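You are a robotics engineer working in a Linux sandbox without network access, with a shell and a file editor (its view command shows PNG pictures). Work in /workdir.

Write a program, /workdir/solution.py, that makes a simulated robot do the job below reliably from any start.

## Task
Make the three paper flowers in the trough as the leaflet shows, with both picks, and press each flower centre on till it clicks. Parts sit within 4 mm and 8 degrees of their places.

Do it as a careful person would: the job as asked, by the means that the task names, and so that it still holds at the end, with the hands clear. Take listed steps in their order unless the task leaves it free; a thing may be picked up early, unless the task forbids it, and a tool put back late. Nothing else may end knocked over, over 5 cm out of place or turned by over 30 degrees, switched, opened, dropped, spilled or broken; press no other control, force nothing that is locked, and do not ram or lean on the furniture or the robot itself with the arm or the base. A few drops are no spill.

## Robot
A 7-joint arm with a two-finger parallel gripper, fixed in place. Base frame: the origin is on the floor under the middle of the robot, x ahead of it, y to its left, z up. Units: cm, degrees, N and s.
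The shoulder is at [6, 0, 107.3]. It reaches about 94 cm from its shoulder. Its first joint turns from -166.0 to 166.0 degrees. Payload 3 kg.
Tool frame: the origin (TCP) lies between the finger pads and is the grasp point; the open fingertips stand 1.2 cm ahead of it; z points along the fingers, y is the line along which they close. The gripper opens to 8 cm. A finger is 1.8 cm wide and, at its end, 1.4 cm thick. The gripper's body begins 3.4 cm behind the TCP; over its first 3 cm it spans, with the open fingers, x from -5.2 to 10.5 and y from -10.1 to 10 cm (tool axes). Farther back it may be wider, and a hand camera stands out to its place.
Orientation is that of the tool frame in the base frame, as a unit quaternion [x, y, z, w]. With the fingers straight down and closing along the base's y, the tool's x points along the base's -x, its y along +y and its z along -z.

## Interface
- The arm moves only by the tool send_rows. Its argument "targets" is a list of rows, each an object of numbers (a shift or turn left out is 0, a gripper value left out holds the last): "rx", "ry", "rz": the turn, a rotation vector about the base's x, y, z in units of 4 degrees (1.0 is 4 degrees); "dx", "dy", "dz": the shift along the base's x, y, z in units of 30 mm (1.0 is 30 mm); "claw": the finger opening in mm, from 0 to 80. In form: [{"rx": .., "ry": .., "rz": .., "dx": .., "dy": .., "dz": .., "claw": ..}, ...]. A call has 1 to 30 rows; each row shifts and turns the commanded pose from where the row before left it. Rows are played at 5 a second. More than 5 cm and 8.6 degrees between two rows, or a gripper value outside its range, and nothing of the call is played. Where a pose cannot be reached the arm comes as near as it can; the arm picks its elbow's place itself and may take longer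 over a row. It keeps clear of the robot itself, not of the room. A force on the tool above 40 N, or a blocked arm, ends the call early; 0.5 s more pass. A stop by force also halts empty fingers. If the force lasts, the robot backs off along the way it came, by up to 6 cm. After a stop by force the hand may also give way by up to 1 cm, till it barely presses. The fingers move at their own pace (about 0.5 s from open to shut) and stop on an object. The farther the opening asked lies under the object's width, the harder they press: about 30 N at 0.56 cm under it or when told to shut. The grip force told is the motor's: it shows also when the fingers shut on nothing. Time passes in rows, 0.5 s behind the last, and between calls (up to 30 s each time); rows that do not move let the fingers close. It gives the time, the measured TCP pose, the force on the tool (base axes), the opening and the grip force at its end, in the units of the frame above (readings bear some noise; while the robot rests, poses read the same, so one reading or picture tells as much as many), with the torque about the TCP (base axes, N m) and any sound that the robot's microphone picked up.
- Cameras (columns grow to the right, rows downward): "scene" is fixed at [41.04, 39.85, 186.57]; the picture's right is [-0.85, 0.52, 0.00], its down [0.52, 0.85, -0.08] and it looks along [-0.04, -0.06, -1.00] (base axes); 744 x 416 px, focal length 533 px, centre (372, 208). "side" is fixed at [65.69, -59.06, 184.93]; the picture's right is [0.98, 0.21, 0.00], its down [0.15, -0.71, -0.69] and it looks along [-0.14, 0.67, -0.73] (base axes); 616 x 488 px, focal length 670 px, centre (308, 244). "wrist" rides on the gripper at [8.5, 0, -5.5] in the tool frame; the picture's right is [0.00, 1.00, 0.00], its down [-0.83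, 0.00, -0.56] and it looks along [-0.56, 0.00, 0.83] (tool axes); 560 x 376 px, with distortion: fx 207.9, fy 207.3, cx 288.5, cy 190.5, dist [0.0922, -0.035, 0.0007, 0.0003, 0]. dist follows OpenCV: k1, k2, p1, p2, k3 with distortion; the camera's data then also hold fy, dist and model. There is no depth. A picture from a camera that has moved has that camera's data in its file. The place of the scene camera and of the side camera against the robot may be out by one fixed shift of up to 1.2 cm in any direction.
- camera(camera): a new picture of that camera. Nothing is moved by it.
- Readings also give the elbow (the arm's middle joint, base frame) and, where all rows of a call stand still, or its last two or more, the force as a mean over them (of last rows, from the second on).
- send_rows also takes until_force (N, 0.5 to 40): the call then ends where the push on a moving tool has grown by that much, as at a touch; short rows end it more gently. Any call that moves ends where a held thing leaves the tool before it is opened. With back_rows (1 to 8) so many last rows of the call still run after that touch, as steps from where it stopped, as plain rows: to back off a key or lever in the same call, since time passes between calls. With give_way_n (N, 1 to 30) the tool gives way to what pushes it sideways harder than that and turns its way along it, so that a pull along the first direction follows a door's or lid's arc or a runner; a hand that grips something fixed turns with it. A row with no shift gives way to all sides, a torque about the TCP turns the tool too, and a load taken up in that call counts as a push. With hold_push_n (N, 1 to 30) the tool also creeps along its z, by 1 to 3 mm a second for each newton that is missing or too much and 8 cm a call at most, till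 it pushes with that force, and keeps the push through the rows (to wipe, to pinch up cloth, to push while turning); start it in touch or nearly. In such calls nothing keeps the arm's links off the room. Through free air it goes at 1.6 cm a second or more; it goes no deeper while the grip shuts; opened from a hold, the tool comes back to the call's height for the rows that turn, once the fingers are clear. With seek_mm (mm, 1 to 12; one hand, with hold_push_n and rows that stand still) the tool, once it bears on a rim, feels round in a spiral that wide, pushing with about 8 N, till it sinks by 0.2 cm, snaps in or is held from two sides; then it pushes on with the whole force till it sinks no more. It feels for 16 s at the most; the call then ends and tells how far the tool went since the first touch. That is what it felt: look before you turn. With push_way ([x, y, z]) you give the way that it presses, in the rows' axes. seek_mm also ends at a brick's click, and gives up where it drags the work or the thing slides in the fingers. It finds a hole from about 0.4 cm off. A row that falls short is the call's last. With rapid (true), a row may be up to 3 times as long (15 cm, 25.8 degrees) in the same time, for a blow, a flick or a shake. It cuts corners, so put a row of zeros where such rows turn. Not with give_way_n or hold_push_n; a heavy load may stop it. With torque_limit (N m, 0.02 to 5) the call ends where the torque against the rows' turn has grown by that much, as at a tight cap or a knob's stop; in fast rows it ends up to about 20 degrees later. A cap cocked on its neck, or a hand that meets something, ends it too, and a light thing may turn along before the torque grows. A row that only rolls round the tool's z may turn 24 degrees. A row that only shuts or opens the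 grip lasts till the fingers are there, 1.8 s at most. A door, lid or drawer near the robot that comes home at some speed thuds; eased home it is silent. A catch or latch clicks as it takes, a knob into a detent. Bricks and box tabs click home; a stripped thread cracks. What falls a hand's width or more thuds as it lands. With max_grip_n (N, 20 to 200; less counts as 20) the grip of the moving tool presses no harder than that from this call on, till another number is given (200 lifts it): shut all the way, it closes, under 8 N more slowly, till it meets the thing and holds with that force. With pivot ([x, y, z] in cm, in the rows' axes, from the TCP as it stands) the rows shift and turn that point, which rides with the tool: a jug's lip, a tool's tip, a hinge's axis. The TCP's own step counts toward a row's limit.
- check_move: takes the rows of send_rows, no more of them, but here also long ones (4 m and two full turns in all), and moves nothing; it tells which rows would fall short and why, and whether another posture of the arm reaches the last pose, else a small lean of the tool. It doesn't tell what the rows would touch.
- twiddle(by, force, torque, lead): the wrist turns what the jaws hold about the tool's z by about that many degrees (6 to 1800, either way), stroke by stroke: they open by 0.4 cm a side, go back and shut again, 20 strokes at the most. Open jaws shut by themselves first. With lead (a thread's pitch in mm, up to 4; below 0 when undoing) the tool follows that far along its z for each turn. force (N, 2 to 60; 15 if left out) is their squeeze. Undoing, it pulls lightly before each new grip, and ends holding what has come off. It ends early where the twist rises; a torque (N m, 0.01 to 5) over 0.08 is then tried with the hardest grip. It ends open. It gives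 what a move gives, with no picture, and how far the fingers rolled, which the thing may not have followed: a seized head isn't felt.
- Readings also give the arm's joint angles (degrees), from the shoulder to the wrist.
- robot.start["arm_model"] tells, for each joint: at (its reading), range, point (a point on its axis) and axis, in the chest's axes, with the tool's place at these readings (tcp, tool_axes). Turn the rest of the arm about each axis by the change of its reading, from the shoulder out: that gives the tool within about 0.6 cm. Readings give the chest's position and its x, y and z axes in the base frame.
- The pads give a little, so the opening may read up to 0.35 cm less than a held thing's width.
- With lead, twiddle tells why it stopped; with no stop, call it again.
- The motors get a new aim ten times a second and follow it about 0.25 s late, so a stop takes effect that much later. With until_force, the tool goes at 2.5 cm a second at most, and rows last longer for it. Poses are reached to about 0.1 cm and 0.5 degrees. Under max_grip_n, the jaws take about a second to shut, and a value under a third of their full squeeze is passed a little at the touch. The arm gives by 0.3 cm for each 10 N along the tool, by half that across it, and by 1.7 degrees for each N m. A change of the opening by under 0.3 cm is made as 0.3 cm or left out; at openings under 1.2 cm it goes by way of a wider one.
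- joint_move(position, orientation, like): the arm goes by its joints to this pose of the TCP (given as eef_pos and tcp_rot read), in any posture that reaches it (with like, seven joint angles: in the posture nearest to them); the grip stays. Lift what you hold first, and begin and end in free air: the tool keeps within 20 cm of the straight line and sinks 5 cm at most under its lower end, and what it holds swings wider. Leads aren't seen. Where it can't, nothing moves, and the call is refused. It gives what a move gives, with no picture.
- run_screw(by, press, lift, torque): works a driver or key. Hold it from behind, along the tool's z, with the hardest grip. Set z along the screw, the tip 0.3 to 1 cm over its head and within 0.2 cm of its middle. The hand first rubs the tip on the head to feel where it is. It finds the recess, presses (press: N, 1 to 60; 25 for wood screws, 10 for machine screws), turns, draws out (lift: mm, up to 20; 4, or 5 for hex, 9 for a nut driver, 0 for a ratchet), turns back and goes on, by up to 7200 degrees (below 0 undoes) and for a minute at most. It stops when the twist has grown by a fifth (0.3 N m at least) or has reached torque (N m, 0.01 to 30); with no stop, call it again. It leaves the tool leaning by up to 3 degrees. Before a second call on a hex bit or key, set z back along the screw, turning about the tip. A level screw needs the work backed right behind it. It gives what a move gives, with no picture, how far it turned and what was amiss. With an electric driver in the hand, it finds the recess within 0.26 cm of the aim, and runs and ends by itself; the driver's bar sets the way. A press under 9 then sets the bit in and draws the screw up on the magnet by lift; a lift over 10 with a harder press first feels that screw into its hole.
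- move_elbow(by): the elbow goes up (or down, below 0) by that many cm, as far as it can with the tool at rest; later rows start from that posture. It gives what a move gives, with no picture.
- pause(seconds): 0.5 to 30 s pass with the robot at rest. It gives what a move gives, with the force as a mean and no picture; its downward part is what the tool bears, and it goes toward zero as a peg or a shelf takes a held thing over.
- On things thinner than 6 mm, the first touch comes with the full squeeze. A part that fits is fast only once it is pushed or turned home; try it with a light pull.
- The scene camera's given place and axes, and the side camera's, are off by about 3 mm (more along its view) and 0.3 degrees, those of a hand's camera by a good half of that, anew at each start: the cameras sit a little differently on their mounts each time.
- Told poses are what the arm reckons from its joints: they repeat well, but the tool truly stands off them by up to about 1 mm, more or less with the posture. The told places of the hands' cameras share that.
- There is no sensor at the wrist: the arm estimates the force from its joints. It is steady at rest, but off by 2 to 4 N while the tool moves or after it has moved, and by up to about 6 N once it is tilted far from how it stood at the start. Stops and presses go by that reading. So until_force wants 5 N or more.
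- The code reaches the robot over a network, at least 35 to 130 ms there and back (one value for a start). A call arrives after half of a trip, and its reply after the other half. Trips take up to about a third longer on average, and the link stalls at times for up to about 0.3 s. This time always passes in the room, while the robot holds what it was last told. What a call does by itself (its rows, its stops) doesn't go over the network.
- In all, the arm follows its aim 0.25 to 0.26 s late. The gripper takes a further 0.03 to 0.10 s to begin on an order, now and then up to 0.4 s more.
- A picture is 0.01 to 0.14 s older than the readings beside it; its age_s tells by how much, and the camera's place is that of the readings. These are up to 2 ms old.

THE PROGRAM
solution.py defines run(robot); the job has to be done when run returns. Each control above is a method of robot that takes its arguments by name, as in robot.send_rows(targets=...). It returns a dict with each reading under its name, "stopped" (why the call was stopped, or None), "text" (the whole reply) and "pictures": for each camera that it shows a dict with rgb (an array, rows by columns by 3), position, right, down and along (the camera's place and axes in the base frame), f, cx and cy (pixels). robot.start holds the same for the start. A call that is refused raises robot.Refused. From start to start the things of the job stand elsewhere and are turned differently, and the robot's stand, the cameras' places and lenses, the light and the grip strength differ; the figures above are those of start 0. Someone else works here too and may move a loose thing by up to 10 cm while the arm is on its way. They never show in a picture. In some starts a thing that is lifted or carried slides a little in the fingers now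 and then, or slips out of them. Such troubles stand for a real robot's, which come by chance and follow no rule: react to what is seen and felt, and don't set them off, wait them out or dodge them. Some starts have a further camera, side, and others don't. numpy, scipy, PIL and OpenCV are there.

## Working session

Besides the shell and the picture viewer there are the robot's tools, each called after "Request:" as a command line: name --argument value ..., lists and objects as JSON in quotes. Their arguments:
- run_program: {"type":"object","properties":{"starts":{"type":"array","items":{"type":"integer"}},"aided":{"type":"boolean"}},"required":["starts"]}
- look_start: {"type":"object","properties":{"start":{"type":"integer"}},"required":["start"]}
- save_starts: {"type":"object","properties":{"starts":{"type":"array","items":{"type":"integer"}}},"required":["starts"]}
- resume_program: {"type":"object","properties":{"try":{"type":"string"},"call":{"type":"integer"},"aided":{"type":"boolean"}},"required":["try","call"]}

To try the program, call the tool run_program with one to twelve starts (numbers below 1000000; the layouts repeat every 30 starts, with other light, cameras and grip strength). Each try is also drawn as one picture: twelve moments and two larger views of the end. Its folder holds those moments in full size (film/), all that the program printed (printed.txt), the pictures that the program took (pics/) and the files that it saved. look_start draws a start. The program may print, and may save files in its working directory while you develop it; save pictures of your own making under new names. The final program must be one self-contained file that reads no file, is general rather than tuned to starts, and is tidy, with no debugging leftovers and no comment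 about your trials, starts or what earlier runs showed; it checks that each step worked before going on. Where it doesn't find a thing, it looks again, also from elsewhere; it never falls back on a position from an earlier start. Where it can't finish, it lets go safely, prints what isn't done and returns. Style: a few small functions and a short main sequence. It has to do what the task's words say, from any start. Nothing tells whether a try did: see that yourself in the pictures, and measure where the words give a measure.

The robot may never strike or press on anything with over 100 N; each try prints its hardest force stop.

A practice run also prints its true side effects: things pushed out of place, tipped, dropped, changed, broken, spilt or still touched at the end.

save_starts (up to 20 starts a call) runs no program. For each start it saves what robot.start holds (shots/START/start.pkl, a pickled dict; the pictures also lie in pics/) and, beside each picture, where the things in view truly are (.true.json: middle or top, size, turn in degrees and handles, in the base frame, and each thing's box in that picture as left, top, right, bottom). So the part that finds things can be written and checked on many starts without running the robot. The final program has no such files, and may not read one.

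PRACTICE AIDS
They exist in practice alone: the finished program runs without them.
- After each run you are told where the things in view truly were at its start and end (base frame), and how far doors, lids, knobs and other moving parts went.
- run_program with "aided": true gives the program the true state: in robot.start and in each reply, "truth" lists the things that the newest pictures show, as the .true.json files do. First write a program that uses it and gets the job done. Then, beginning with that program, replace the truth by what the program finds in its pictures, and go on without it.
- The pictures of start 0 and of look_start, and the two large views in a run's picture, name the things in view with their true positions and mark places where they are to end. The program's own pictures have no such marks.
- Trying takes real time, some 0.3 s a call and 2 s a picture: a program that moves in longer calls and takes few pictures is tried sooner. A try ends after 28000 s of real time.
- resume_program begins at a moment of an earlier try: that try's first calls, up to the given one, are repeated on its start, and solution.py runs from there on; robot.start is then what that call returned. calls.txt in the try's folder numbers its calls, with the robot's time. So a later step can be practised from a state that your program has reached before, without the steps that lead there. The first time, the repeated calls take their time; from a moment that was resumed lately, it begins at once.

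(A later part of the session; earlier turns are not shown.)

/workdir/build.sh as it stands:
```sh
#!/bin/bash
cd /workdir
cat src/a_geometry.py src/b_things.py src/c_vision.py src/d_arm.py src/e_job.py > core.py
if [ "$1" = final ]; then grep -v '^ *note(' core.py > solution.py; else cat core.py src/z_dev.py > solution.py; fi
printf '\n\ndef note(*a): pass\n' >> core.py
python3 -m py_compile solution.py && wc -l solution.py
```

```bash
cd /workdir && cat src/d_arm.py src/z_dev.py
```

```text
# ---------------------------------------------------------------- moving

def raised(pose, height):
    return shift(z=height) @ pose


def heading_of(pose):
    """Where the hand's camera looks, unwrapped into the range that the wrist can turn through."""
    away = bearing(pose[:3, 3] - SHOULDER)
    return away + (bearing(pose[:3, 1]) - 90 - away + 140) % 360 - 140


def path(start, end, step=3.0):
    """Poses that ease from start to end, turning the way that the wrist allows."""
    swing, way = heading_of(end) - heading_of(start), end[:3, 3] - start[:3, 3]
    rest = turn_of(end @ inv(turn(z=swing) @ start))
    count = int(max(norm(way) / step, (abs(swing) + norm(rest)) / 5)) + 1
    return [placed_at(turn(*(t * rest)) @ turn(z=t * swing) @ start, start[:3, 3] + t * way)
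            for t in (1 - np.cos(np.linspace(0, np.pi, count + 1)[1:])) / 2]


def strain(pose):
    """How awkward the arm finds a pose, by its stretch, its wrist's twist and the lean. Under 1.3 is easy."""
    away, along = pose[:3, 3] - SHOULDER, pose[:3, 2]
    outward = away * [1, 1, 0] - along * (away[:2] @ along[:2])
    stretch = norm(away - 20.7 * along - 8.8 * outward / norm(outward))
    lean = 180 - tilt_of(pose)
    twist = abs(heading_of(pose) - bearing(away) - 40) + min(lean, 25)
    return twist / 200 + 0.06 * max(twist - 110, 0) + max(stretch - 68, 0) ** 2 + 0.04 * lean


def clearance(boxes, others):
    """The least gap between two sets of boxes, each given by its eight corners (below 0 where they overlap)."""
    def gaps(first, second):
        axes = first[:, [4, 2, 1]] - first[:, :1]
        axes /= norm(axes, axis=2, keepdims=True)
        own, other = np.einsum('iak,ick->iac', axes, first), np.einsum('iak,jck->ijac', axes, second)
        return np.maximum(other.min(3) - own.max(2)[:, None], own.min(2)[:, None] - other.max(3)).max(2)
    return np.maximum(gaps(boxes, others), gaps(others, boxes).T).min()


class Arm:
    """Moves the robot. aim is the pose last commanded, pose the one measured."""

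    def __init__(self, robot):
        self.robot, self.mount_error = robot, np.zeros(3)
        self.take(robot.start, True)

    def take(self, reply, stopped):
        self.reply, self.gap = reply, reply['finger_gap']
        self.pose = shift(*reply['eef_pos'])
        self.pose[:3, :3] = Rotation.from_quat(reply['tcp_rot']).as_matrix()
        if stopped:
            self.aim = self.pose

    def rows_to(self, poses):
        """Rows through these poses, rounded as the robot rounds them, and the pose at which they end."""
        rows, aim = [], self.aim
        for pose in poses:
            step, swing = (pose - aim)[:3, 3].round(2), turn_of(pose @ inv(aim)).round(1)
            rows.append(dict(zip(('dx', 'dy', 'dz', 'rx', 'ry', 'rz'), np.r_[step / 3, swing / 4].tolist())))
            aim = placed_at(turn(*swing) @ aim, aim[:3, 3] + step)
        return rows, aim

    def reaches(self, pose):
        """Tells whether the arm can come down to this pose from above. The robot is asked where in doubt."""
        over = raised(pose, max(OVER_ALL + 4 - pose[2, 3], 0))
        if max(strain(pose), strain(over)) < 1.3:
            return True
        poses = path(self.aim, over)
        rows = self.rows_to(poses[::len(poses) // 20 + 1] + [over, pose, raised(pose, -0.5)])[0]
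        return 'would fall short' not in self.robot.check_move(targets=rows)

    def play(self, poses, gap=None, **options):
        """Sends rows through these poses; tells whether all were played."""
        for first in range(0, len(poses), 30):
            rows, self.aim = self.rows_to(poses[first:first + 30])
            if gap is not None:
                rows[0]['claw'] = float(np.clip(10 * gap, 0, 80))
            reply = self.robot.send_rows(targets=rows, **options)
            self.take(reply, reply['stopped'])
            note('rows', self, len(rows), gap, options)
            if reply['stopped']:
                return False
        return True

    def go(self, pose, gap=None, step=3.0, **options):
        """Moves through free air."""
        for _ in range(4):
            played = self.play(path(self.aim, pose, step), gap, **options)
            if played and norm((self.pose - pose)[:3, 3]) < 0.6:
                return
            if not played and 'left the tool' not in self.reply['stopped']:
                raise Trouble('the hand met something')
            self.aim = self.pose
        raise Trouble('a pose is out of reach')

    def settle(self, pose):
        """Spirals in on a nearby pose, which frees the joints' friction and lands closer than a straight move."""
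        spiral = [shift(*(0.025 * k * np.array([np.cos(2.1 * k), np.sin(2.1 * k)]))) @ pose for k in range(8, -1, -1)]
        for _ in range(3):
            if self.play(path(self.aim, pose)[:-1] + spiral) and norm((self.pose - pose)[:3, 3]) < 0.1:
                break
            self.aim = self.pose

    def jaws(self, gap, force=20):
        self.play([self.aim], gap, max_grip_n=force)

    def swing_to(self, pose):
        away = bearing(pose[:3, 3] - SHOULDER)
        self.take(self.robot.joint_move(position=pose[:3, 3].tolist(), like=[away, -30, 0, 140, 0, 65, away],
                                        orientation=Rotation.from_matrix(pose[:3, :3]).as_quat().tolist()), True)

    def look(self):
        view = View(self.robot.camera(camera='wrist')['pictures']['wrist'], self.gap, self.mount_error)
        note('look', view)
        return view




# ---- development only
import time, pickle
np.set_printoptions(suppress=True, linewidth=200, precision=2)
LOG = open('log.txt', 'w'); STATE = dict(n=0, calls=0, pics=0, job=None, truth=[])
def say(*a): print(*a, file=LOG, flush=True)
def brief(p): return 'None' if p is None else f'{p[:3, 3]} yaw {bearing(p[:3, 0]):.1f} tilt {tilt_of(p):.1f}'
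def picture(name, view, items, crop=True):
    im = cv2.resize(np.uint8((view.rgb * 200).clip(0, 255))[..., ::-1], None, fx=2, fy=2, interpolation=cv2.INTER_CUBIC).copy()
    for thing, pose in items:
        if pose is None: continue
        for pcs in [thing.pieces] + ([thing.marks] if thing.marks else []):
            for u in view.project(outline(view, pcs, pose, -9)[0]) * 2 + .5: cv2.circle(im, (int(round(u[0])), int(round(u[1]))), 0, (0, 0, 255), -1)
    cv2.imwrite(f"d{STATE['pics']:03d}_{name}.jpg", im, [cv2.IMWRITE_JPEG_QUALITY, 88])
def truth_of(thing, pose):
    key = {'ring': 'petal', 'leaves': 'leaf', 'racks': 'zz'}.get(thing.name.split()[-1], thing.name.split()[-1])
    if pose is None: return ''
    mid = carry(pose, thing.middle)
    c = [t for t in STATE['truth'] if key in t['name']]
    if not c: return ''
    t = min(c, key=lambda t: norm(np.array(t['centre']) - mid))
    if norm(np.array(t['centre']) - mid) > 3: return ''
    k = 360 / thing.turns if thing.turns else 1e-6
    return f"| err {mid - t['centre']} yaw {(bearing(pose[:3, 0]) - t['yaw'] + k / 2) % k - k / 2:.1f} true tilt {t['tilt']}"
def note(what, *a):
    if what == 'rows':
        arm, n, gap, opt = a; r = arm.reply
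        extra = [l[:110] for l in r['text'].split('\n') if not l.startswith(('clock', 'eef', 'tcp', 'contact', 'torque', 'finger_gap', 'gripper_f', 'joint', 'elbow', 'chest', 'mean'))]
        say(f"    #{STATE['calls']} t{r['clock']:.0f} n{n} {arm.pose[:3, 3]} h{heading_of(arm.pose):.0f} e{(arm.pose - arm.aim)[:3, 3]} F{r['contact_force']} gap {r['finger_gap']} {r['gripper_force']}", *extra)
    elif what == 'look': pass
    elif what == 'tray':
        if a[0] < .7: say('tray', f'{a[0]:.2f}', brief(a[1]))
    elif what == 'plan': say(f"#{STATE['calls']} PLAN", a[0].name, f'{a[1][0]:.2f}', None if a[1][1] is None else f'heading {heading_of(a[1][1]):.0f} lean {180 - tilt_of(a[1][1]):.0f}')
    elif what == 'table':
        j, v = a; T = [j.trough, j.leaflet, j.rack_tray, j.peg_tray]
        picture('table', v, [(t, t.pose) for t in T]); say('table', *[brief(t.pose) for t in T], j.arm.mount_error)
    elif what in ('trough', 'racks'):
        j, v, s, p = a; t = getattr(j, what); say(f" p{STATE['pics']}", what, f'{s:.2f}', brief(p), truth_of(t, p))
        if what == 'trough' or s < .6: picture(what, v, [(t, p)])
    elif what in ('found', 'close', 'base', 'stem', 'check'):
        t, v, s, p = a; say(f" p{STATE['pics']}", what, t.name, f'{s:.2f}', brief(p), truth_of(t, p))
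        j = STATE['job']
        if what in ('base', 'stem'): picture('place', v.hiding(v.hidden & False), [(t, p)] + ([(j.trough, j.trough.pose)] if what == 'stem' else []) + [(j.held, v.tool @ j.hold)] * (j.held is not None))
        elif what != 'found' or t.kind == 'centre': picture(what + '_' + t.name.replace(' ', '_'), v, [(t, p)])
    elif what == 'rest': say(f" p{STATE['pics']}", 'rest', a[0].name, f'{a[1]:.2f}', a[2][:3, 3], 'change', (a[2] - a[3])[:3, 3], truth_of(a[0], STATE['job'].arm.pose @ a[2]))
    elif what == 'held':
        t, v, s, h, old = a; say(f" p{STATE['pics']}", 'held', t.name, f'{s:.2f}', h[:3, 3], 'change', (h - old)[:3, 3], turn_of(h @ inv(old)), truth_of(t, v.tool @ h))
        picture('held', v, [(t, v.tool @ h)])
    else: say(what, *a)
class Spy:
    def __init__(s, robot): s.r, s.start, s.Refused = robot, robot.start, robot.Refused
    def __getattr__(s, name):
        def call(**k):
            r = getattr(s.r, name)(**k); STATE['calls'] += 1; STATE['pics'] += name == 'camera'
            if r.get('truth'): STATE['truth'] = r['truth']
            return r
        return call
real_run, real_init = run, Job.__init__
def init(s, robot): real_init(s, robot); STATE['job'] = s
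Job.__init__ = init
def run(robot):
    t = time.process_time()
    real_run(Spy(robot))
    print('calls', STATE['calls'], 'pics', STATE['pics'], 'cpu', round(time.process_time() - t), 'done', len(STATE['job'].done))
```

```bash
cd /workdir && sed -n 1,330p src/e_job.py
```

```text
# ---------------------------------------------------------------- the job

def vantage(point, height, swing=0.0):
    """An upright hand at this height, with the point in the clear part of the camera's picture."""
    heading = bearing(point[:3] - SHOULDER) + swing
    position = carry(shift(*point[:2]) @ turn(z=heading), [8.5 - 0.45 * (height + 5.5 - TABLE), 0, height])
    out = position[:2] - SHOULDER[:2]
    return hand_at([*(SHOULDER[:2] + out * np.clip(norm(out), 32, 75) / norm(out)), height], heading)


class Job:
    """What is known about the table, and the steps that change it."""

    def __init__(self, robot):
        self.robot, self.arm = robot, Arm(robot)
        self.trough, self.leaflet, self.racks = make_trough(), make_leaflet(), make_racks()
        self.rack_tray, self.peg_tray = make_tray(), make_tray()
        self.parts = make_parts(self.trough)
        self.done, self.held, self.hold, self.origin, self.tray_place = [], None, None, None, None

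    # ---- keeping clear

    def obstacles(self, near, without=()):
        things = [self.trough, self.leaflet, self.racks, self.rack_tray, self.peg_tray] + self.parts
        boxes = [carry(thing.pose, thing.solid) for thing in things if thing.local is not None and thing not in without]
        boxes = np.vstack(boxes + [[box((-300, 300), (-300, 300), (0, TABLE))]])
        return boxes[norm(near[:2].clip(boxes.min(1)[:, :2], boxes.max(1)[:, :2]) - near[:2], axis=1) < 25]

    def is_free(self, poses, margin):
        """Tells whether the open hand, with what it holds, keeps that far from everything in these poses."""
        body = bounds(hand_shape(8))
        body = np.r_[body, carry(self.hold, self.held.solid)] if self.held else body
        return all(clearance(carry(pose, body), self.obstacles(pose[:3, 3])) > margin for pose in poses)

    def travel(self, pose, gap=None):
        """Goes up, across above everything, and down to the pose."""
        arm = self.arm
        hang = 1.2 if self.held is None else max(self.hold[2, 3], 1.2)
        if norm((pose - arm.aim)[:2, 3]) + norm(turn_of(pose @ inv(arm.aim))) / 5 > 0.5:
            for height in OVER_ALL + hang + np.arange(0, 16, 3):
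                start, end = (raised(stop, max(height - stop[2, 3], 0)) for stop in (arm.aim, pose))
                if self.is_free(path(start, end), 0.8):
                    break
            if start[2, 3] > arm.aim[2, 3] + 0.2:
                arm.go(start)
            arm.go(end, gap)
        if not np.allclose(arm.aim, pose, atol=0.01):
            arm.go(pose, gap)

    def beside(self, hand):
        """A pose to one side of this one, as low as is safe: a picture from each of the two tells depth."""
        for height, y in itertools.product(range(0, 16, 2), (7, -7, 4, -4)):
            pose, over = raised(hand @ shift(y=y), height), raised(hand, height)
            if self.is_free(path(pose, over) + [pose, raised(pose, 4)], 1) and self.arm.reaches(pose):
                break
        return pose, over

    def easiest(self, hands, gap, without, limit=12.0, slack=0.0, load=()):
        """Of these poses of the hand, the one that is easiest to reach from above: (cost, pose)."""
        best, body = (limit, None), np.array([*bounds(hand_shape(gap)), *load])
        for cost, hand in sorted(((max(strain(h), strain(raised(h, 15))), h) for h in hands), key=lambda c: c[0]):
            if cost < best[0]:
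                swept = np.vstack([carry(raised(hand, z), body) for z in (slack, 2, 4, 7)])
                room = clearance(swept, self.obstacles(hand[:3, 3], without))
                cost += max(1.2 - room, 0) + 40 * max(0.2 - room, 0)
                if cost < best[0] and room > 0.05 and self.arm.reaches(hand):
                    best = cost, hand
        return best if best[1] is not None else (np.inf, None)

    def plan_release(self, part, hold):
        """The hand's pose for letting the part go. Leaves slide the last of the way, as the stem meets the palm."""
        if tilt_of(hold) < (155 if part.kind == 'centre' else 120):
            return np.inf, None
        seat = level(part.base.pose @ part.seat)
        drops = np.arange(max(part.depth - 4.4, 0), part.depth - 1.3, 0.7) if part.kind == 'leaves' else [0]
        plans = [self.easiest([raised(seat, drop) @ spin @ inv(hold) for spin in part.spins()], part.width + 0.8,
                              (part, part.base if part.base.host else None)) for drop in drops]
        return min(((cost + 0.5 * k, hand) for k, (cost, hand) in enumerate(plans)), key=lambda plan: plan[0])

    def plan_set_down(self, part, hold):
        """The hand's pose for putting a part on a free spot of the racks' tray, from where it is easy to take.

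        A centre is set as upright as can be. A stem or a pick is laid so that a leaning hand can take it.
        """
        def error(lean):
            tilt = tilt_of(hand_at((0, 0, 0), 0, lean) @ hold)
            return max(tilt - 10, 0) if part.kind == 'centre' else abs(tilt - 90)

        lean = min(range(-43, 23), key=lambda lean: error(lean) + 0.1 * abs(lean))
        corners = np.vstack([*carry(hold, np.vstack(part.pieces)), hand_shape(0)[0]])
        height = 0.7 - carry(hand_at((0, 0, 0), 0, lean), corners)[:, 2].min()
        spots = carry(self.racks.pose, [(x, y, height) for x in (-6, 0, 6) for y in (5, 10)])
        hands = [hand_at(spot, heading, lean) for spot in spots for heading in range(0, 360, 24)]
        if part.kind != 'centre':
            hands = [hand for hand in hands if strain(hand_at(hand[:3, 3], bearing((hand @ hold)[:3, 2]), -43)) < 3]
        cost, hand = self.easiest(hands, part.width + 0.8, (part,), load=carry(hold, part.solid))
        return cost + 10 + 0.2 * min(max(error(lean) - 10, 0), 30), hand

    def plan_grasp(self, part):
        """The hand's pose on the part, in the part's frame, chosen so that both taking and placing it are easy."""
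        best, slack = (35.0, None), 0.5 * (tilt_of(part.pose) > 50)
        for extra, hands in part.grasps():
            cost, hand = self.easiest(hands, part.width + 0.8, (part,), min(best[0] - extra - 0.3, 16), slack)
            if hand is not None:
                placing = self.plan_release(part, inv(hand) @ part.pose)[0]
                if placing == np.inf and part.kind in WHEN_LYING:
                    placing = self.plan_set_down(part, inv(hand) @ part.pose)[0]
                best = min(best, (extra + cost + placing, hand), key=lambda plan: plan[0])
        note('plan', part, best)
        return None if best[1] is None else inv(part.pose) @ best[1]

    # ---- finding things

    def look_at(self, point, height, swing=0.0):
        poses = [vantage(point, z, swing) for z in range(height, 126, 2)]
        free = (pose for pose in poses if self.is_free([pose, raised(pose, 4), raised(pose, 8)], 1))
        self.travel(next(free, poses[-1]), None if self.held else 8)
        return self.arm.look()

    def mask(self, view, things):
        """The pixels that these things cover, as far as it is known where they are."""
        covered = [view.silhouette(thing.solid, thing.pose) for thing in things if thing.local is not None]
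        return grown(np.any(covered + [view.hidden], axis=0), 1)

    def read_table(self, view):
        """Finds both trays, the trough and the leaflet in one picture; tells whether all are there."""
        trays = sorted(find_trays(view), key=lambda pose: -max(self.rack_match(view, pose)[0], 0))
        if len(trays) != 2:
            return False
        self.rack_tray.put(trays[0])
        self.peg_tray.put(trays[1])
        self.tray_place = trays[0][:3, 3]
        middle, trays = (trays[0] + trays[1])[:3, 3] / 2, [(self.rack_tray.pieces, pose) for pose in trays]
        ignore = np.any([view.silhouette(*tray) for tray in trays], axis=0)
        rests = [shift(z=TABLE) @ turn(z=angle) for angle in range(0, 360, 15)]
        score, pose = find(view, self.trough, rests, middle, 25, FLAT, ignore)
        if score < 0.12:
            return False
        self.trough.put(pose)
        rests = [shift(z=TABLE) @ turn(z=bearing(middle) - angle) @ turn(x=59.3) for angle in range(30, 151, 10)]
        score, pose = find(view, self.leaflet, rests, middle, 45, FLAT, ignore | self.mask(view, [self.trough]))
        self.leaflet.put(pose)
        note('table', self, view)
        return score > 0.25

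    def rack_match(self, view, tray):
        return max((slide(view, self.racks, tray @ turn(z=angle), 1) for angle in (0, 180)), key=lambda match: match[0])

    def survey(self):
        """Looks over the table, which lies under the scene camera, from high up."""
        scene = self.robot.start['pictures']['scene']
        middle = np.array(scene['position']) + np.multiply(scene['along'], scene['position'][2] - TABLE)
        for reach, swing, height in (38, 0, 113), (38, 0, 122), (48, 0, 120), (40, 15, 120), (40, -15, 120):
            heading = bearing(middle - SHOULDER) + swing
            pose = hand_at(carry(shift(*SHOULDER[:2]) @ turn(z=heading), (reach, 0, height)), heading)
            self.arm.swing_to(pose)
            self.arm.go(pose, 8)
            error, share = mount_error(self.arm.look(), self.arm.gap)
            self.arm.mount_error += error * (share > 0.5)
            if self.read_table(self.arm.look()):
                return self.find_trough()
        raise Trouble('the trays, the trough and the leaflet were not all found')

    def find_trough(self):
        """Looks at the trough from close by. Once its holes are filled, it is taken to face the same way as before."""
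        trough = self.trough
        for height, swing in (97, 0), (104, 0), (100, 35), (100, -35):
            view = self.look_at(trough.pose[:3, 3], height, swing)
            angles = range(-60, 61, 12) if self.done else range(0, 360, 15)
            rests = [placed_at(trough.pose @ turn(z=angle), [0, 0, TABLE]) for angle in angles]
            rough = find(view, trough, rests, trough.pose[:3, 3], 18, FLAT, self.mask(view, [self.leaflet]))[1]
            fits = [fit(trough, pose @ shift(x) @ turn(z=flip), [view], FLAT) for pose in (trough.pose, rough)
                    for x in (-1, 0, 1) for flip in ((0,) if self.done else (0, 180)) if pose is not None]
            score, pose = max(((merit(view, trough, *result), result[0]) for result in fits), key=lambda m: m[0])
            note('trough', self, view, score, pose)
            if score > 0.25:
                return trough.put(level(pose))
        raise Trouble('the trough was not found')

    def find_in_racks(self, swing):
        """Sees which picks and stems stand where in the racks."""
        view = self.look_at(self.rack_tray.pose[:3, 3], 101, swing)
        trays = [pose for pose in find_trays(view) if norm((pose - self.rack_tray.pose)[:3, 3]) < 20]
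        pose, share = fit(self.racks, self.rack_match(view, (trays + [self.rack_tray.pose])[0])[1], [view], FLAT)
        note('racks', self, view, share, pose)
        if share < 0.5:
            raise Trouble('the racks were not found')
        self.racks.put(level(pose))
        self.rack_tray.put(level(pose))
        for part in self.loose(*self.racks.places):
            matches = [slide(view, part, self.racks.pose @ place, 0.2) for place in self.racks.places[part.kind]]
            k = np.argmax([score for score, _ in matches])
            note('found', part, view, matches[k][0], matches[k][1])
            part.put(self.racks.pose @ self.racks.places[part.kind][k] if matches[k][0] > 0.12 else None)
        return view

    def find_on_pegs(self, swing):
        """Sees where the leaves and the petal rings are."""
        view = self.look_at(self.peg_tray.pose[:3, 3], 98, swing)
        for pose in find_trays(view):
            if norm((pose - self.peg_tray.pose)[:3, 3]) < 20:
                self.peg_tray.put(pose)
        ignore = ~view.silhouette(self.peg_tray.pieces, raised(self.peg_tray.pose, 0.5))
        ignore = ~grown(~ignore, 4) | self.mask(view, [self.trough] + self.done)
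        for part in self.loose('leaves', 'ring'):
            rests = [shift(z=PEG_TOP) @ turn(z=angle) for angle in range(0, 360 // part.turns, 12)]
            score, pose = find(view, part, rests, self.peg_tray.pose[:3, 3], 22, FLAT, ignore)
            note('found', part, view, score, pose)
            part.put(level(pose) if score > 0.3 else None)
            ignore |= self.mask(view, [part]) if part.kind == 'leaves' else False

    def find_astray(self, part, point, masked):
        """Looks for a part that stands or lies free near this point, from above and then from close by."""
        def views_of(place, height):
            views = [self.look_at(place, height, swing) for swing in (-35, 35)]
            return [view.hiding(self.mask(view, masked)) for view in views]

        views = views_of(point, 95)
        for other in self.loose('centre') if part.kind == 'centre' else [part]:
            score, pose = locate(other, views, point, 22)
            note('found', other, views[0], score, pose)
            if score > (0.1 if other is part else 0.3):
                other.put(pose)
        if part.local is not None:
            middle = carry(part.pose, part.middle)
            views = views_of(middle, 83)
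            rests = sum(part.rests(), []) if part.kind == 'centre' else [part.pose @ turn(x) for x in (0, 180)]
            poses = [part.pose] + [shift(*(middle - carry(rest, part.middle))) @ rest for rest in rests]
            tilt = 1 if part.kind == 'centre' else 10
            pose, share = best_fit(part, poses, views, (0.5, 0.5, 0.5, tilt, tilt, 10), 1, frame=shift(*middle))
            note('close', part, views[-1], share, pose)
            part.put_loose(pose) if share > 0.5 else part.put(None)

    def loose(self, *kinds):
        return [part for part in self.parts if part.kind in kinds and part not in self.done]

    def search(self, part, at_home):
        """Looks for the part where the kit keeps it, and failing that all over the table."""
        part.put(None)
        for swing in (0, 35) if at_home else ():
            self.find_on_pegs(swing) if part.kind in ('leaves', 'ring') else self.find_in_racks(swing)
            if part.local is not None and part.kind != 'centre':
                return
            if part.kind == 'centre':
                break
        racks, trough, pegs = (thing.pose[:3, 3] for thing in (self.racks, self.trough, self.peg_tray))
        start = racks if part.last_place is None else part.last_place
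        points = [(racks + trough) / 2, trough, (pegs + trough) / 2, pegs]
        points += list(carry(self.racks.pose, [(x, y, 0) for x in (-11, 11) for y in (-15, 9)]))
        masked = [self.leaflet] + self.done + [twin for twin in self.parts if twin.name == part.name and twin is not part]
        for more in [self.trough, self.racks], []:
            for point in sorted([start] + points, key=lambda point: norm(point - start)):
                self.find_astray(part, point, masked + more)
                if part.local is not None:
                    return
        raise Trouble(f'the {part.name} was not found')

    # ---- taking and placing

    def grip(self, part, grasp):
        """Looks at the part from the side and from just above, goes down to it and closes the jaws."""
        arm, views, lying = self.arm, [], tilt_of(part.pose) > 50
        hand, above = raised(part.pose @ grasp, 4), -9 if lying else {'pick': 2.5, 'stem': 5.2}.get(part.kind, -9)
        aside, over = self.beside(hand)
        self.travel(aside, part.width + 0.8 + 1.5 * (part.kind in ('stem', 'leaves')))
        for stops in (), (over, hand):
            for stop in stops:
                arm.go(stop)
            views.append(arm.look())
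            pose, share = fit(part, part.pose, views, (0.4, 0.4, 0.2 if stops else 0.01, 1, 1, 5), above=above)
            note('close', part, views[-1], share, pose)
            if share < 0.35 or seen_share(views[-1], part, pose, above) < 0.25:
                part.put(None)
                raise Trouble(f'the {part.name} is no longer where it was')
            part.put_loose(pose)
        hand = part.pose @ grasp
        arm.go(raised(hand, 2), part.width + 0.8)
        arm.go(raised(hand, 0.5 * lying), step=1, until_force=12)
        arm.settle(raised(hand, 0.5 * lying))
        if lying:
            arm.play(path(arm.aim, hand, 0.08), until_force=5)
        if part.kind == 'ring':
            self.pinch(part)
        else:
            arm.jaws(part.width - 1.2, 30 if part.kind == 'centre' else 20)

    def pinch(self, ring):
        """Closes on the petal tips a little farther each time, until they are felt. A hard grip would crack them."""
        arm = self.arm
        for gap in ring.width - ring.squeeze - 0.04 * np.arange(9):
            arm.jaws(gap)
            force = arm.reply['gripper_force']
            arm.jaws(max(arm.gap, gap - 0.18))
            if force + arm.reply['gripper_force'] > 0.9:
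                return
            arm.jaws(ring.width + 0.5)
        raise Trouble(f'the {ring.name} was not felt')

    def make_room(self, part):
        """Draws the racks' tray a little from its place, by the short rack, so that the hand can get at the part."""
        arm, start = self.arm, self.racks.pose
        riders = {thing: thing.pose for thing in [self.racks, self.rack_tray] + self.parts
                  if thing.local is not None and not thing.host and (abs(inv(start) @ thing.pose)[:2, 3] < (13, 15)).all()}
        hands = [start @ hand_at((x, 0, 2.1), heading) for x in (-2, 2.2, 6.5) for heading in (0, 180)]
        hand = self.easiest(hands, 3.6, [self.racks])[1]
        for angle in (180, 135, -135, 90, -90) if hand is not None else ():
            place = self.tray_place + carry(turn(z=bearing(self.tray_place - SHOULDER) + angle), (3.5, 0, 0))
            move = shift(*(place - start[:3, 3])[:2])
            for thing, pose in riders.items():
                thing.put(move @ pose)
            room = clearance(carry(raised(move @ start, 0.5), self.rack_tray.solid), self.obstacles(place, riders))
            if room > 0.3 and self.easiest([move @ hand], 3.6, riders)[0] < 12 and self.plan_grasp(part) is not None:
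                self.travel(raised(hand, 3), 3.6)
                arm.go(hand, step=1, until_force=12)
                arm.jaws(1.6)
                arm.go(move @ hand, step=0.4)
                arm.jaws(3.6)
                return arm.go(raised(arm.aim, 4), step=1)
        for thing, pose in riders.items():
            thing.put(pose)
        raise Trouble(f'no room to take the {part.name}')

    def take(self, part, grasp):
        """Grips the part and sees how it sits in the hand, while its height is still known; then lifts it."""
        arm = self.arm
        self.grip(part, grasp)
        self.held, self.hold, self.origin = part, inv(arm.pose) @ part.pose, arm.aim
        self.hold[1, 3] = inv(grasp)[1, 3]
        part.put(None)
        hold, share = best_fit(part, [shift(x) @ self.hold for x in (0, 0.3, -0.3)], [arm.look().from_tool()],
```

```bash
cd /workdir && sed -n '331,$p' src/e_job.py
```

```text
                               (0.1, 0.04, 0.005, 1, 0.3, 3), 0.6, frame=np.eye(4), reaches=(5, 3, 2, 1.5),
                               above=2.5 if part.base is self.trough else -9)
        note('rest', part, share, hold, self.hold)
        self.hold = hold if share > 0.6 else self.hold
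        if arm.gap < part.width - 0.7:
            raise Trouble(f'the jaws missed the {part.name}')
        arm.go(raised(arm.aim, 3), step=0.8)

    def see_held(self, view):
        """Measures how the part sits in the hand, where it may slide down or swivel between the pads."""
        part, pads = self.held, shift(z=0.6)
        swivels = (0,) if part.kind == 'centre' else (0, 10, -10, 20, -20)
        holds = [shift(z=z) @ pads @ turn(x, y) @ inv(pads) @ self.hold for z in (0, 0.3, 0.6, -0.3)
                 for y in swivels for x in ((0, 8, -8, 16, -16) if part.kind == 'pick' else (0,))]
        hold, share = best_fit(part, holds, [view.from_tool()], (0.005, 0.04, 0.2, 2, 3 if any(swivels) else 0.3, 3),
                               0.6, frame=pads, reaches=(5, 3, 2, 1.5))
        note('held', part, view, share, hold, self.hold)
        if share < 0.4 or self.arm.gap < max(part.width - 0.7, 0.3):
            raise Trouble(f'the {part.name} is not in the hand')
        self.hold = hold

    def see_base(self, part, views):
        """Measures where the trough is, and how the stem that takes the part leans; tells whether both were seen."""
        poses = [view.tool @ self.hold if self.held else part.pose for view in views]
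        views = [view.hiding(view.silhouette(part.pieces, pose)) for view, pose in zip(views, poses)]
        covers = [np.any([view.silhouette(p.pieces, p.pose) for p in self.done] + [view.hidden], 0) for view in views]
        pose, share = fit(self.trough, self.trough.pose, [view.hiding(cover) for view, cover in zip(views, covers)],
                          (0.3, 0.3, 0.15, 0.1, 0.1, 2))
        note('base', self.trough, views[-1], share, pose)
        if share < 0.4 or seen_share(views[-1].hiding(covers[-1]), self.trough, pose) < 0.3:
            return False
        self.trough.put(level(pose))
        stem = part.base
        if stem.host:
            top = max([4] + [p.seat[2, 3] + p.size[2] for p in self.done if p.base is stem])
            pose, share = fit(stem, stem.pose, views, (0.02, 0.02, 0.01, 1.5, 1.5, 0.01), above=top - 0.2,
                              reaches=(5, 3, 2, 1.5))
            note('stem', stem, views[-1], share, pose)
            stem.put(pose, self.trough)
        return share > 0.25

    def mouth(self, part):
        """The part's pose where it begins to go into the trough or onto its stem."""
        return placed_at(self.trough.pose @ part.seat, carry(part.base.pose @ part.seat, (0, 0, part.depth)))

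    def line_up(self, part, release):
        """Brings the held part just above its place, by looks from the side and from above; gives the way down."""
        arm = self.arm
        spin = level(inv(level(part.base.pose @ part.seat)) @ release @ self.hold)
        gap, spin = 2.5 if part.kind == 'ring' else 1.0, placed_at(spin, np.zeros(3))
        way = gap + self.mouth(part)[2, 3] - (release @ self.hold)[2, 3]
        for _ in range(3):
            above = raised(self.mouth(part) @ spin, gap) @ inv(self.hold)
            aside = raised(above, max(OVER_ALL - self.mouth(part)[2, 3] - gap, 0)) @ shift(y=6)
            aside = min(aside, aside @ shift(y=-12), key=lambda pose: norm(pose[:3, 3] - SHOULDER))
            self.travel(aside if tilt_of(aside) > 150 else vantage(self.trough.pose[:3, 3], 98))
            views = [arm.look()]
            self.see_held(views[0])
            if self.see_base(part, views):
                break
            self.find_trough()
        else:
            raise Trouble(f'the place of the {part.name} was not seen')
        self.travel(raised(self.mouth(part) @ spin, gap) @ inv(self.hold))
        arm.settle(arm.aim)
        for _ in range(5):
            views[1:] = [arm.look()]
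            self.see_held(views[1])
            if not self.see_base(part, views):
                raise Trouble(f'the place of the {part.name} was lost from sight')
            now, goal = views[1].tool @ self.hold, raised(self.mouth(part) @ spin, gap)
            miss, twist = (goal - now)[:3, 3], turn_of(goal @ inv(now))
            note('miss', miss, twist)
            if norm(miss[:2]) < 0.04 and norm(twist) < 2:
                break
            arm.settle((goal @ inv(now) if norm(twist) > 2 else shift(*miss)) @ arm.aim)
        else:
            miss[:] = 0
        return shift(*miss) @ arm.aim, way

    def put_in(self, part, release, offset):
        """Lowers the part into its place and lets go. The offset is along the camera's view, which shows it least."""
        arm = self.arm
        start, way = self.line_up(part, release)
        start = shift(*carry(turn(z=heading_of(start)), (offset, 0, 0))) @ start
        if offset:
            arm.settle(start)
        if part.kind == 'ring':
            hold = self.hold
            arm.go(raised(start, part.depth - way - 0.4), step=0.4)
            self.see_held(arm.look())
            if norm((self.hold - hold)[:3, 3]) > 0.2 or norm(turn_of(self.hold @ inv(hold))) > 6:
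                raise Trouble(f'the {part.name} did not go on')
            arm.go(raised(start, 0.1 - way), step=0.4)
        elif not arm.play(path(arm.aim, raised(start, -way), 0.4), until_force=6):
            if start[2, 3] - arm.pose[2, 3] < min(way - 0.4, 2.5):
                arm.go(start, step=1)
                raise Trouble(f'the {part.name} did not go in')
            arm.play([raised(arm.aim, 0.2)])
        if part.kind == 'centre':
            self.press_home()
        self.let_go(part)
        part.put(part.base.pose @ part.seat, part.base)

    def set_down(self, part):
        """Puts the part on a free spot, to take it anew."""
        hand = self.plan_set_down(part, self.hold)[1] if part.kind in WHEN_LYING else None
        if hand is None:
            raise Trouble(f'no room to place the {part.name}')
        self.travel(raised(hand, 2))
        self.arm.play(path(self.arm.aim, hand, 0.3), until_force=6)
        part.put(self.arm.pose @ self.hold)
        self.let_go(part)

    def let_go(self, part):
        self.arm.jaws(part.width + 0.8)
        self.held = None
        self.arm.go(raised(self.arm.aim, 3), step=1)

    def press_home(self):
        arm, start = self.arm, self.arm.aim
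        for _ in range(7):
            arm.play([raised(arm.aim, -0.25)])
            if 'snap' in arm.reply['text'] or 'click' in arm.reply['text']:
                return arm.play(path(arm.aim, raised(start, -0.2), 0.5))
        arm.go(start, step=0.5)
        raise Trouble('the centre did not click')

    def measure(self, part):
        """Looks at a part that has been set; gives how far it stands over its seat and how far it is turned."""
        view = self.look_at(part.pose[:3, 3], 93)
        self.see_base(part, [view])
        seat = part.base.pose @ part.seat
        spins = (0, 12, -12, 24, -24) if part.turns else (0,)
        poses = [seat @ shift(z=z) @ turn(z=spin) for spin in spins for z in np.arange(0, part.depth, 0.6)]
        pose, share = best_fit(part, poses, [view], (0.05, 0.05, 0.2, 2, 2, 6), 0.6, above=2.5 if part.base is self.trough else -9)
        note('check', part, view, share, pose)
        part.put(pose if share > 0.45 else None, part.base if share > 0.45 else None)
        if part.local is None:
            raise Trouble(f'the {part.name} is not in its place')
        period = 360 / (part.turns or 1e9)
        return (pose - seat)[2, 3], (bearing((inv(seat) @ pose)[:2, 0]) + period / 2) % period - period / 2

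    def turn_back(self, part, angle):
        """Turns a part on its seat. Leaves are turned by their stem, which is loose in the trough."""
        handle = part.base if part.kind == 'leaves' else part
        grips = [spin @ handle.grip @ hand_at((0, 0, 0), side) for spin in handle.spins() for side in (90, -90)]
        hand = self.easiest([level(handle.pose) @ grip for grip in grips], handle.width + 0.8, (part, part.base))[1]
        self.grip(handle, inv(level(handle.pose)) @ hand)
        axis = shift(*carry(handle.pose, (0, 0, handle.grip[2, 3])))
        self.arm.play([axis @ turn(z=a) @ inv(axis) @ self.arm.aim for a in np.linspace(0, angle, 8)])
        self.let_go(handle)

    def check(self, part):
        """Sees that the part sits in its place, and straightens it."""
        for _ in range(4):
            height, angle = self.measure(part)
            note('sits', part.name, round(height, 2), round(angle, 1))
            if height > 0.3:
                raise Trouble(f'the {part.name} is not down')
            if abs(angle) < 4 or part.kind == 'pick':
                return
            self.turn_back(part, -angle)
        print(f'Not done well: the {part.name} may be turned')

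    def recover(self):
        """After a step went wrong: keeps the part if it is seen in the hand, and otherwise opens the jaws."""
        part = self.held
        if part:
            try:
                self.see_held(self.arm.look())
            except Trouble:
                self.let_go(part)
        self.arm.go(raised(self.arm.aim, max(OVER_ALL + 4 - self.arm.aim[2, 3], 1)), step=1.5)

    def mount(self, part):
        """One step of the leaflet."""
        offsets = itertools.cycle((0, 0, 0.15, -0.15, 0.3, -0.3))
        for attempt in range(9):
            try:
                if not self.held:
                    if not part.host:
                        self.search(part, attempt == 0)
                    grasp = self.plan_grasp(part)
                    if grasp is None:
                        self.make_room(part)
                        continue
                    self.take(part, grasp)
                release = self.plan_release(part, self.hold)[1]
                if release is None:
                    self.set_down(part)
                    continue
                self.put_in(part, release, next(offsets))
                self.check(part)
                break
            except Trouble as trouble:
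                print(f'Trying again: {trouble}')
                note('TROUBLE', trouble)
                self.recover()
        else:
            raise Trouble(f'the {part.name} could not be set')
        self.done.append(part)
        if part.base is self.trough:
            marks = self.trough.marks
            marks.pop(np.argmin([norm(mark.mean(0)[:2] - part.seat[:2, 3]) for mark in marks]))

    def withdraw(self):
        """Takes a held part back to where it came from, and lifts the hand clear."""
        if self.held:
            self.travel(raised(self.origin, 4))
            self.arm.play(path(self.arm.aim, self.origin, 0.5), until_force=6)
            self.let_go(self.held)
        self.arm.go(raised(self.arm.aim, max(102 - self.arm.aim[2, 3], 0)))


def run(robot):
    job = Job(robot)
    try:
        job.survey()
        for part in job.parts:
            job.mount(part)
    except (Trouble, robot.Refused) as trouble:
        print(f'Not done ({trouble}):', ', '.join(part.name for part in job.parts if part not in job.done))
    try:
        job.withdraw()
    except (Trouble, robot.Refused) as trouble:
        print(f'The hand may not be clear: {trouble}')
```

```bash
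cd /workdir && ./build.sh && nproc
```

```text
1238 solution.py
2
```

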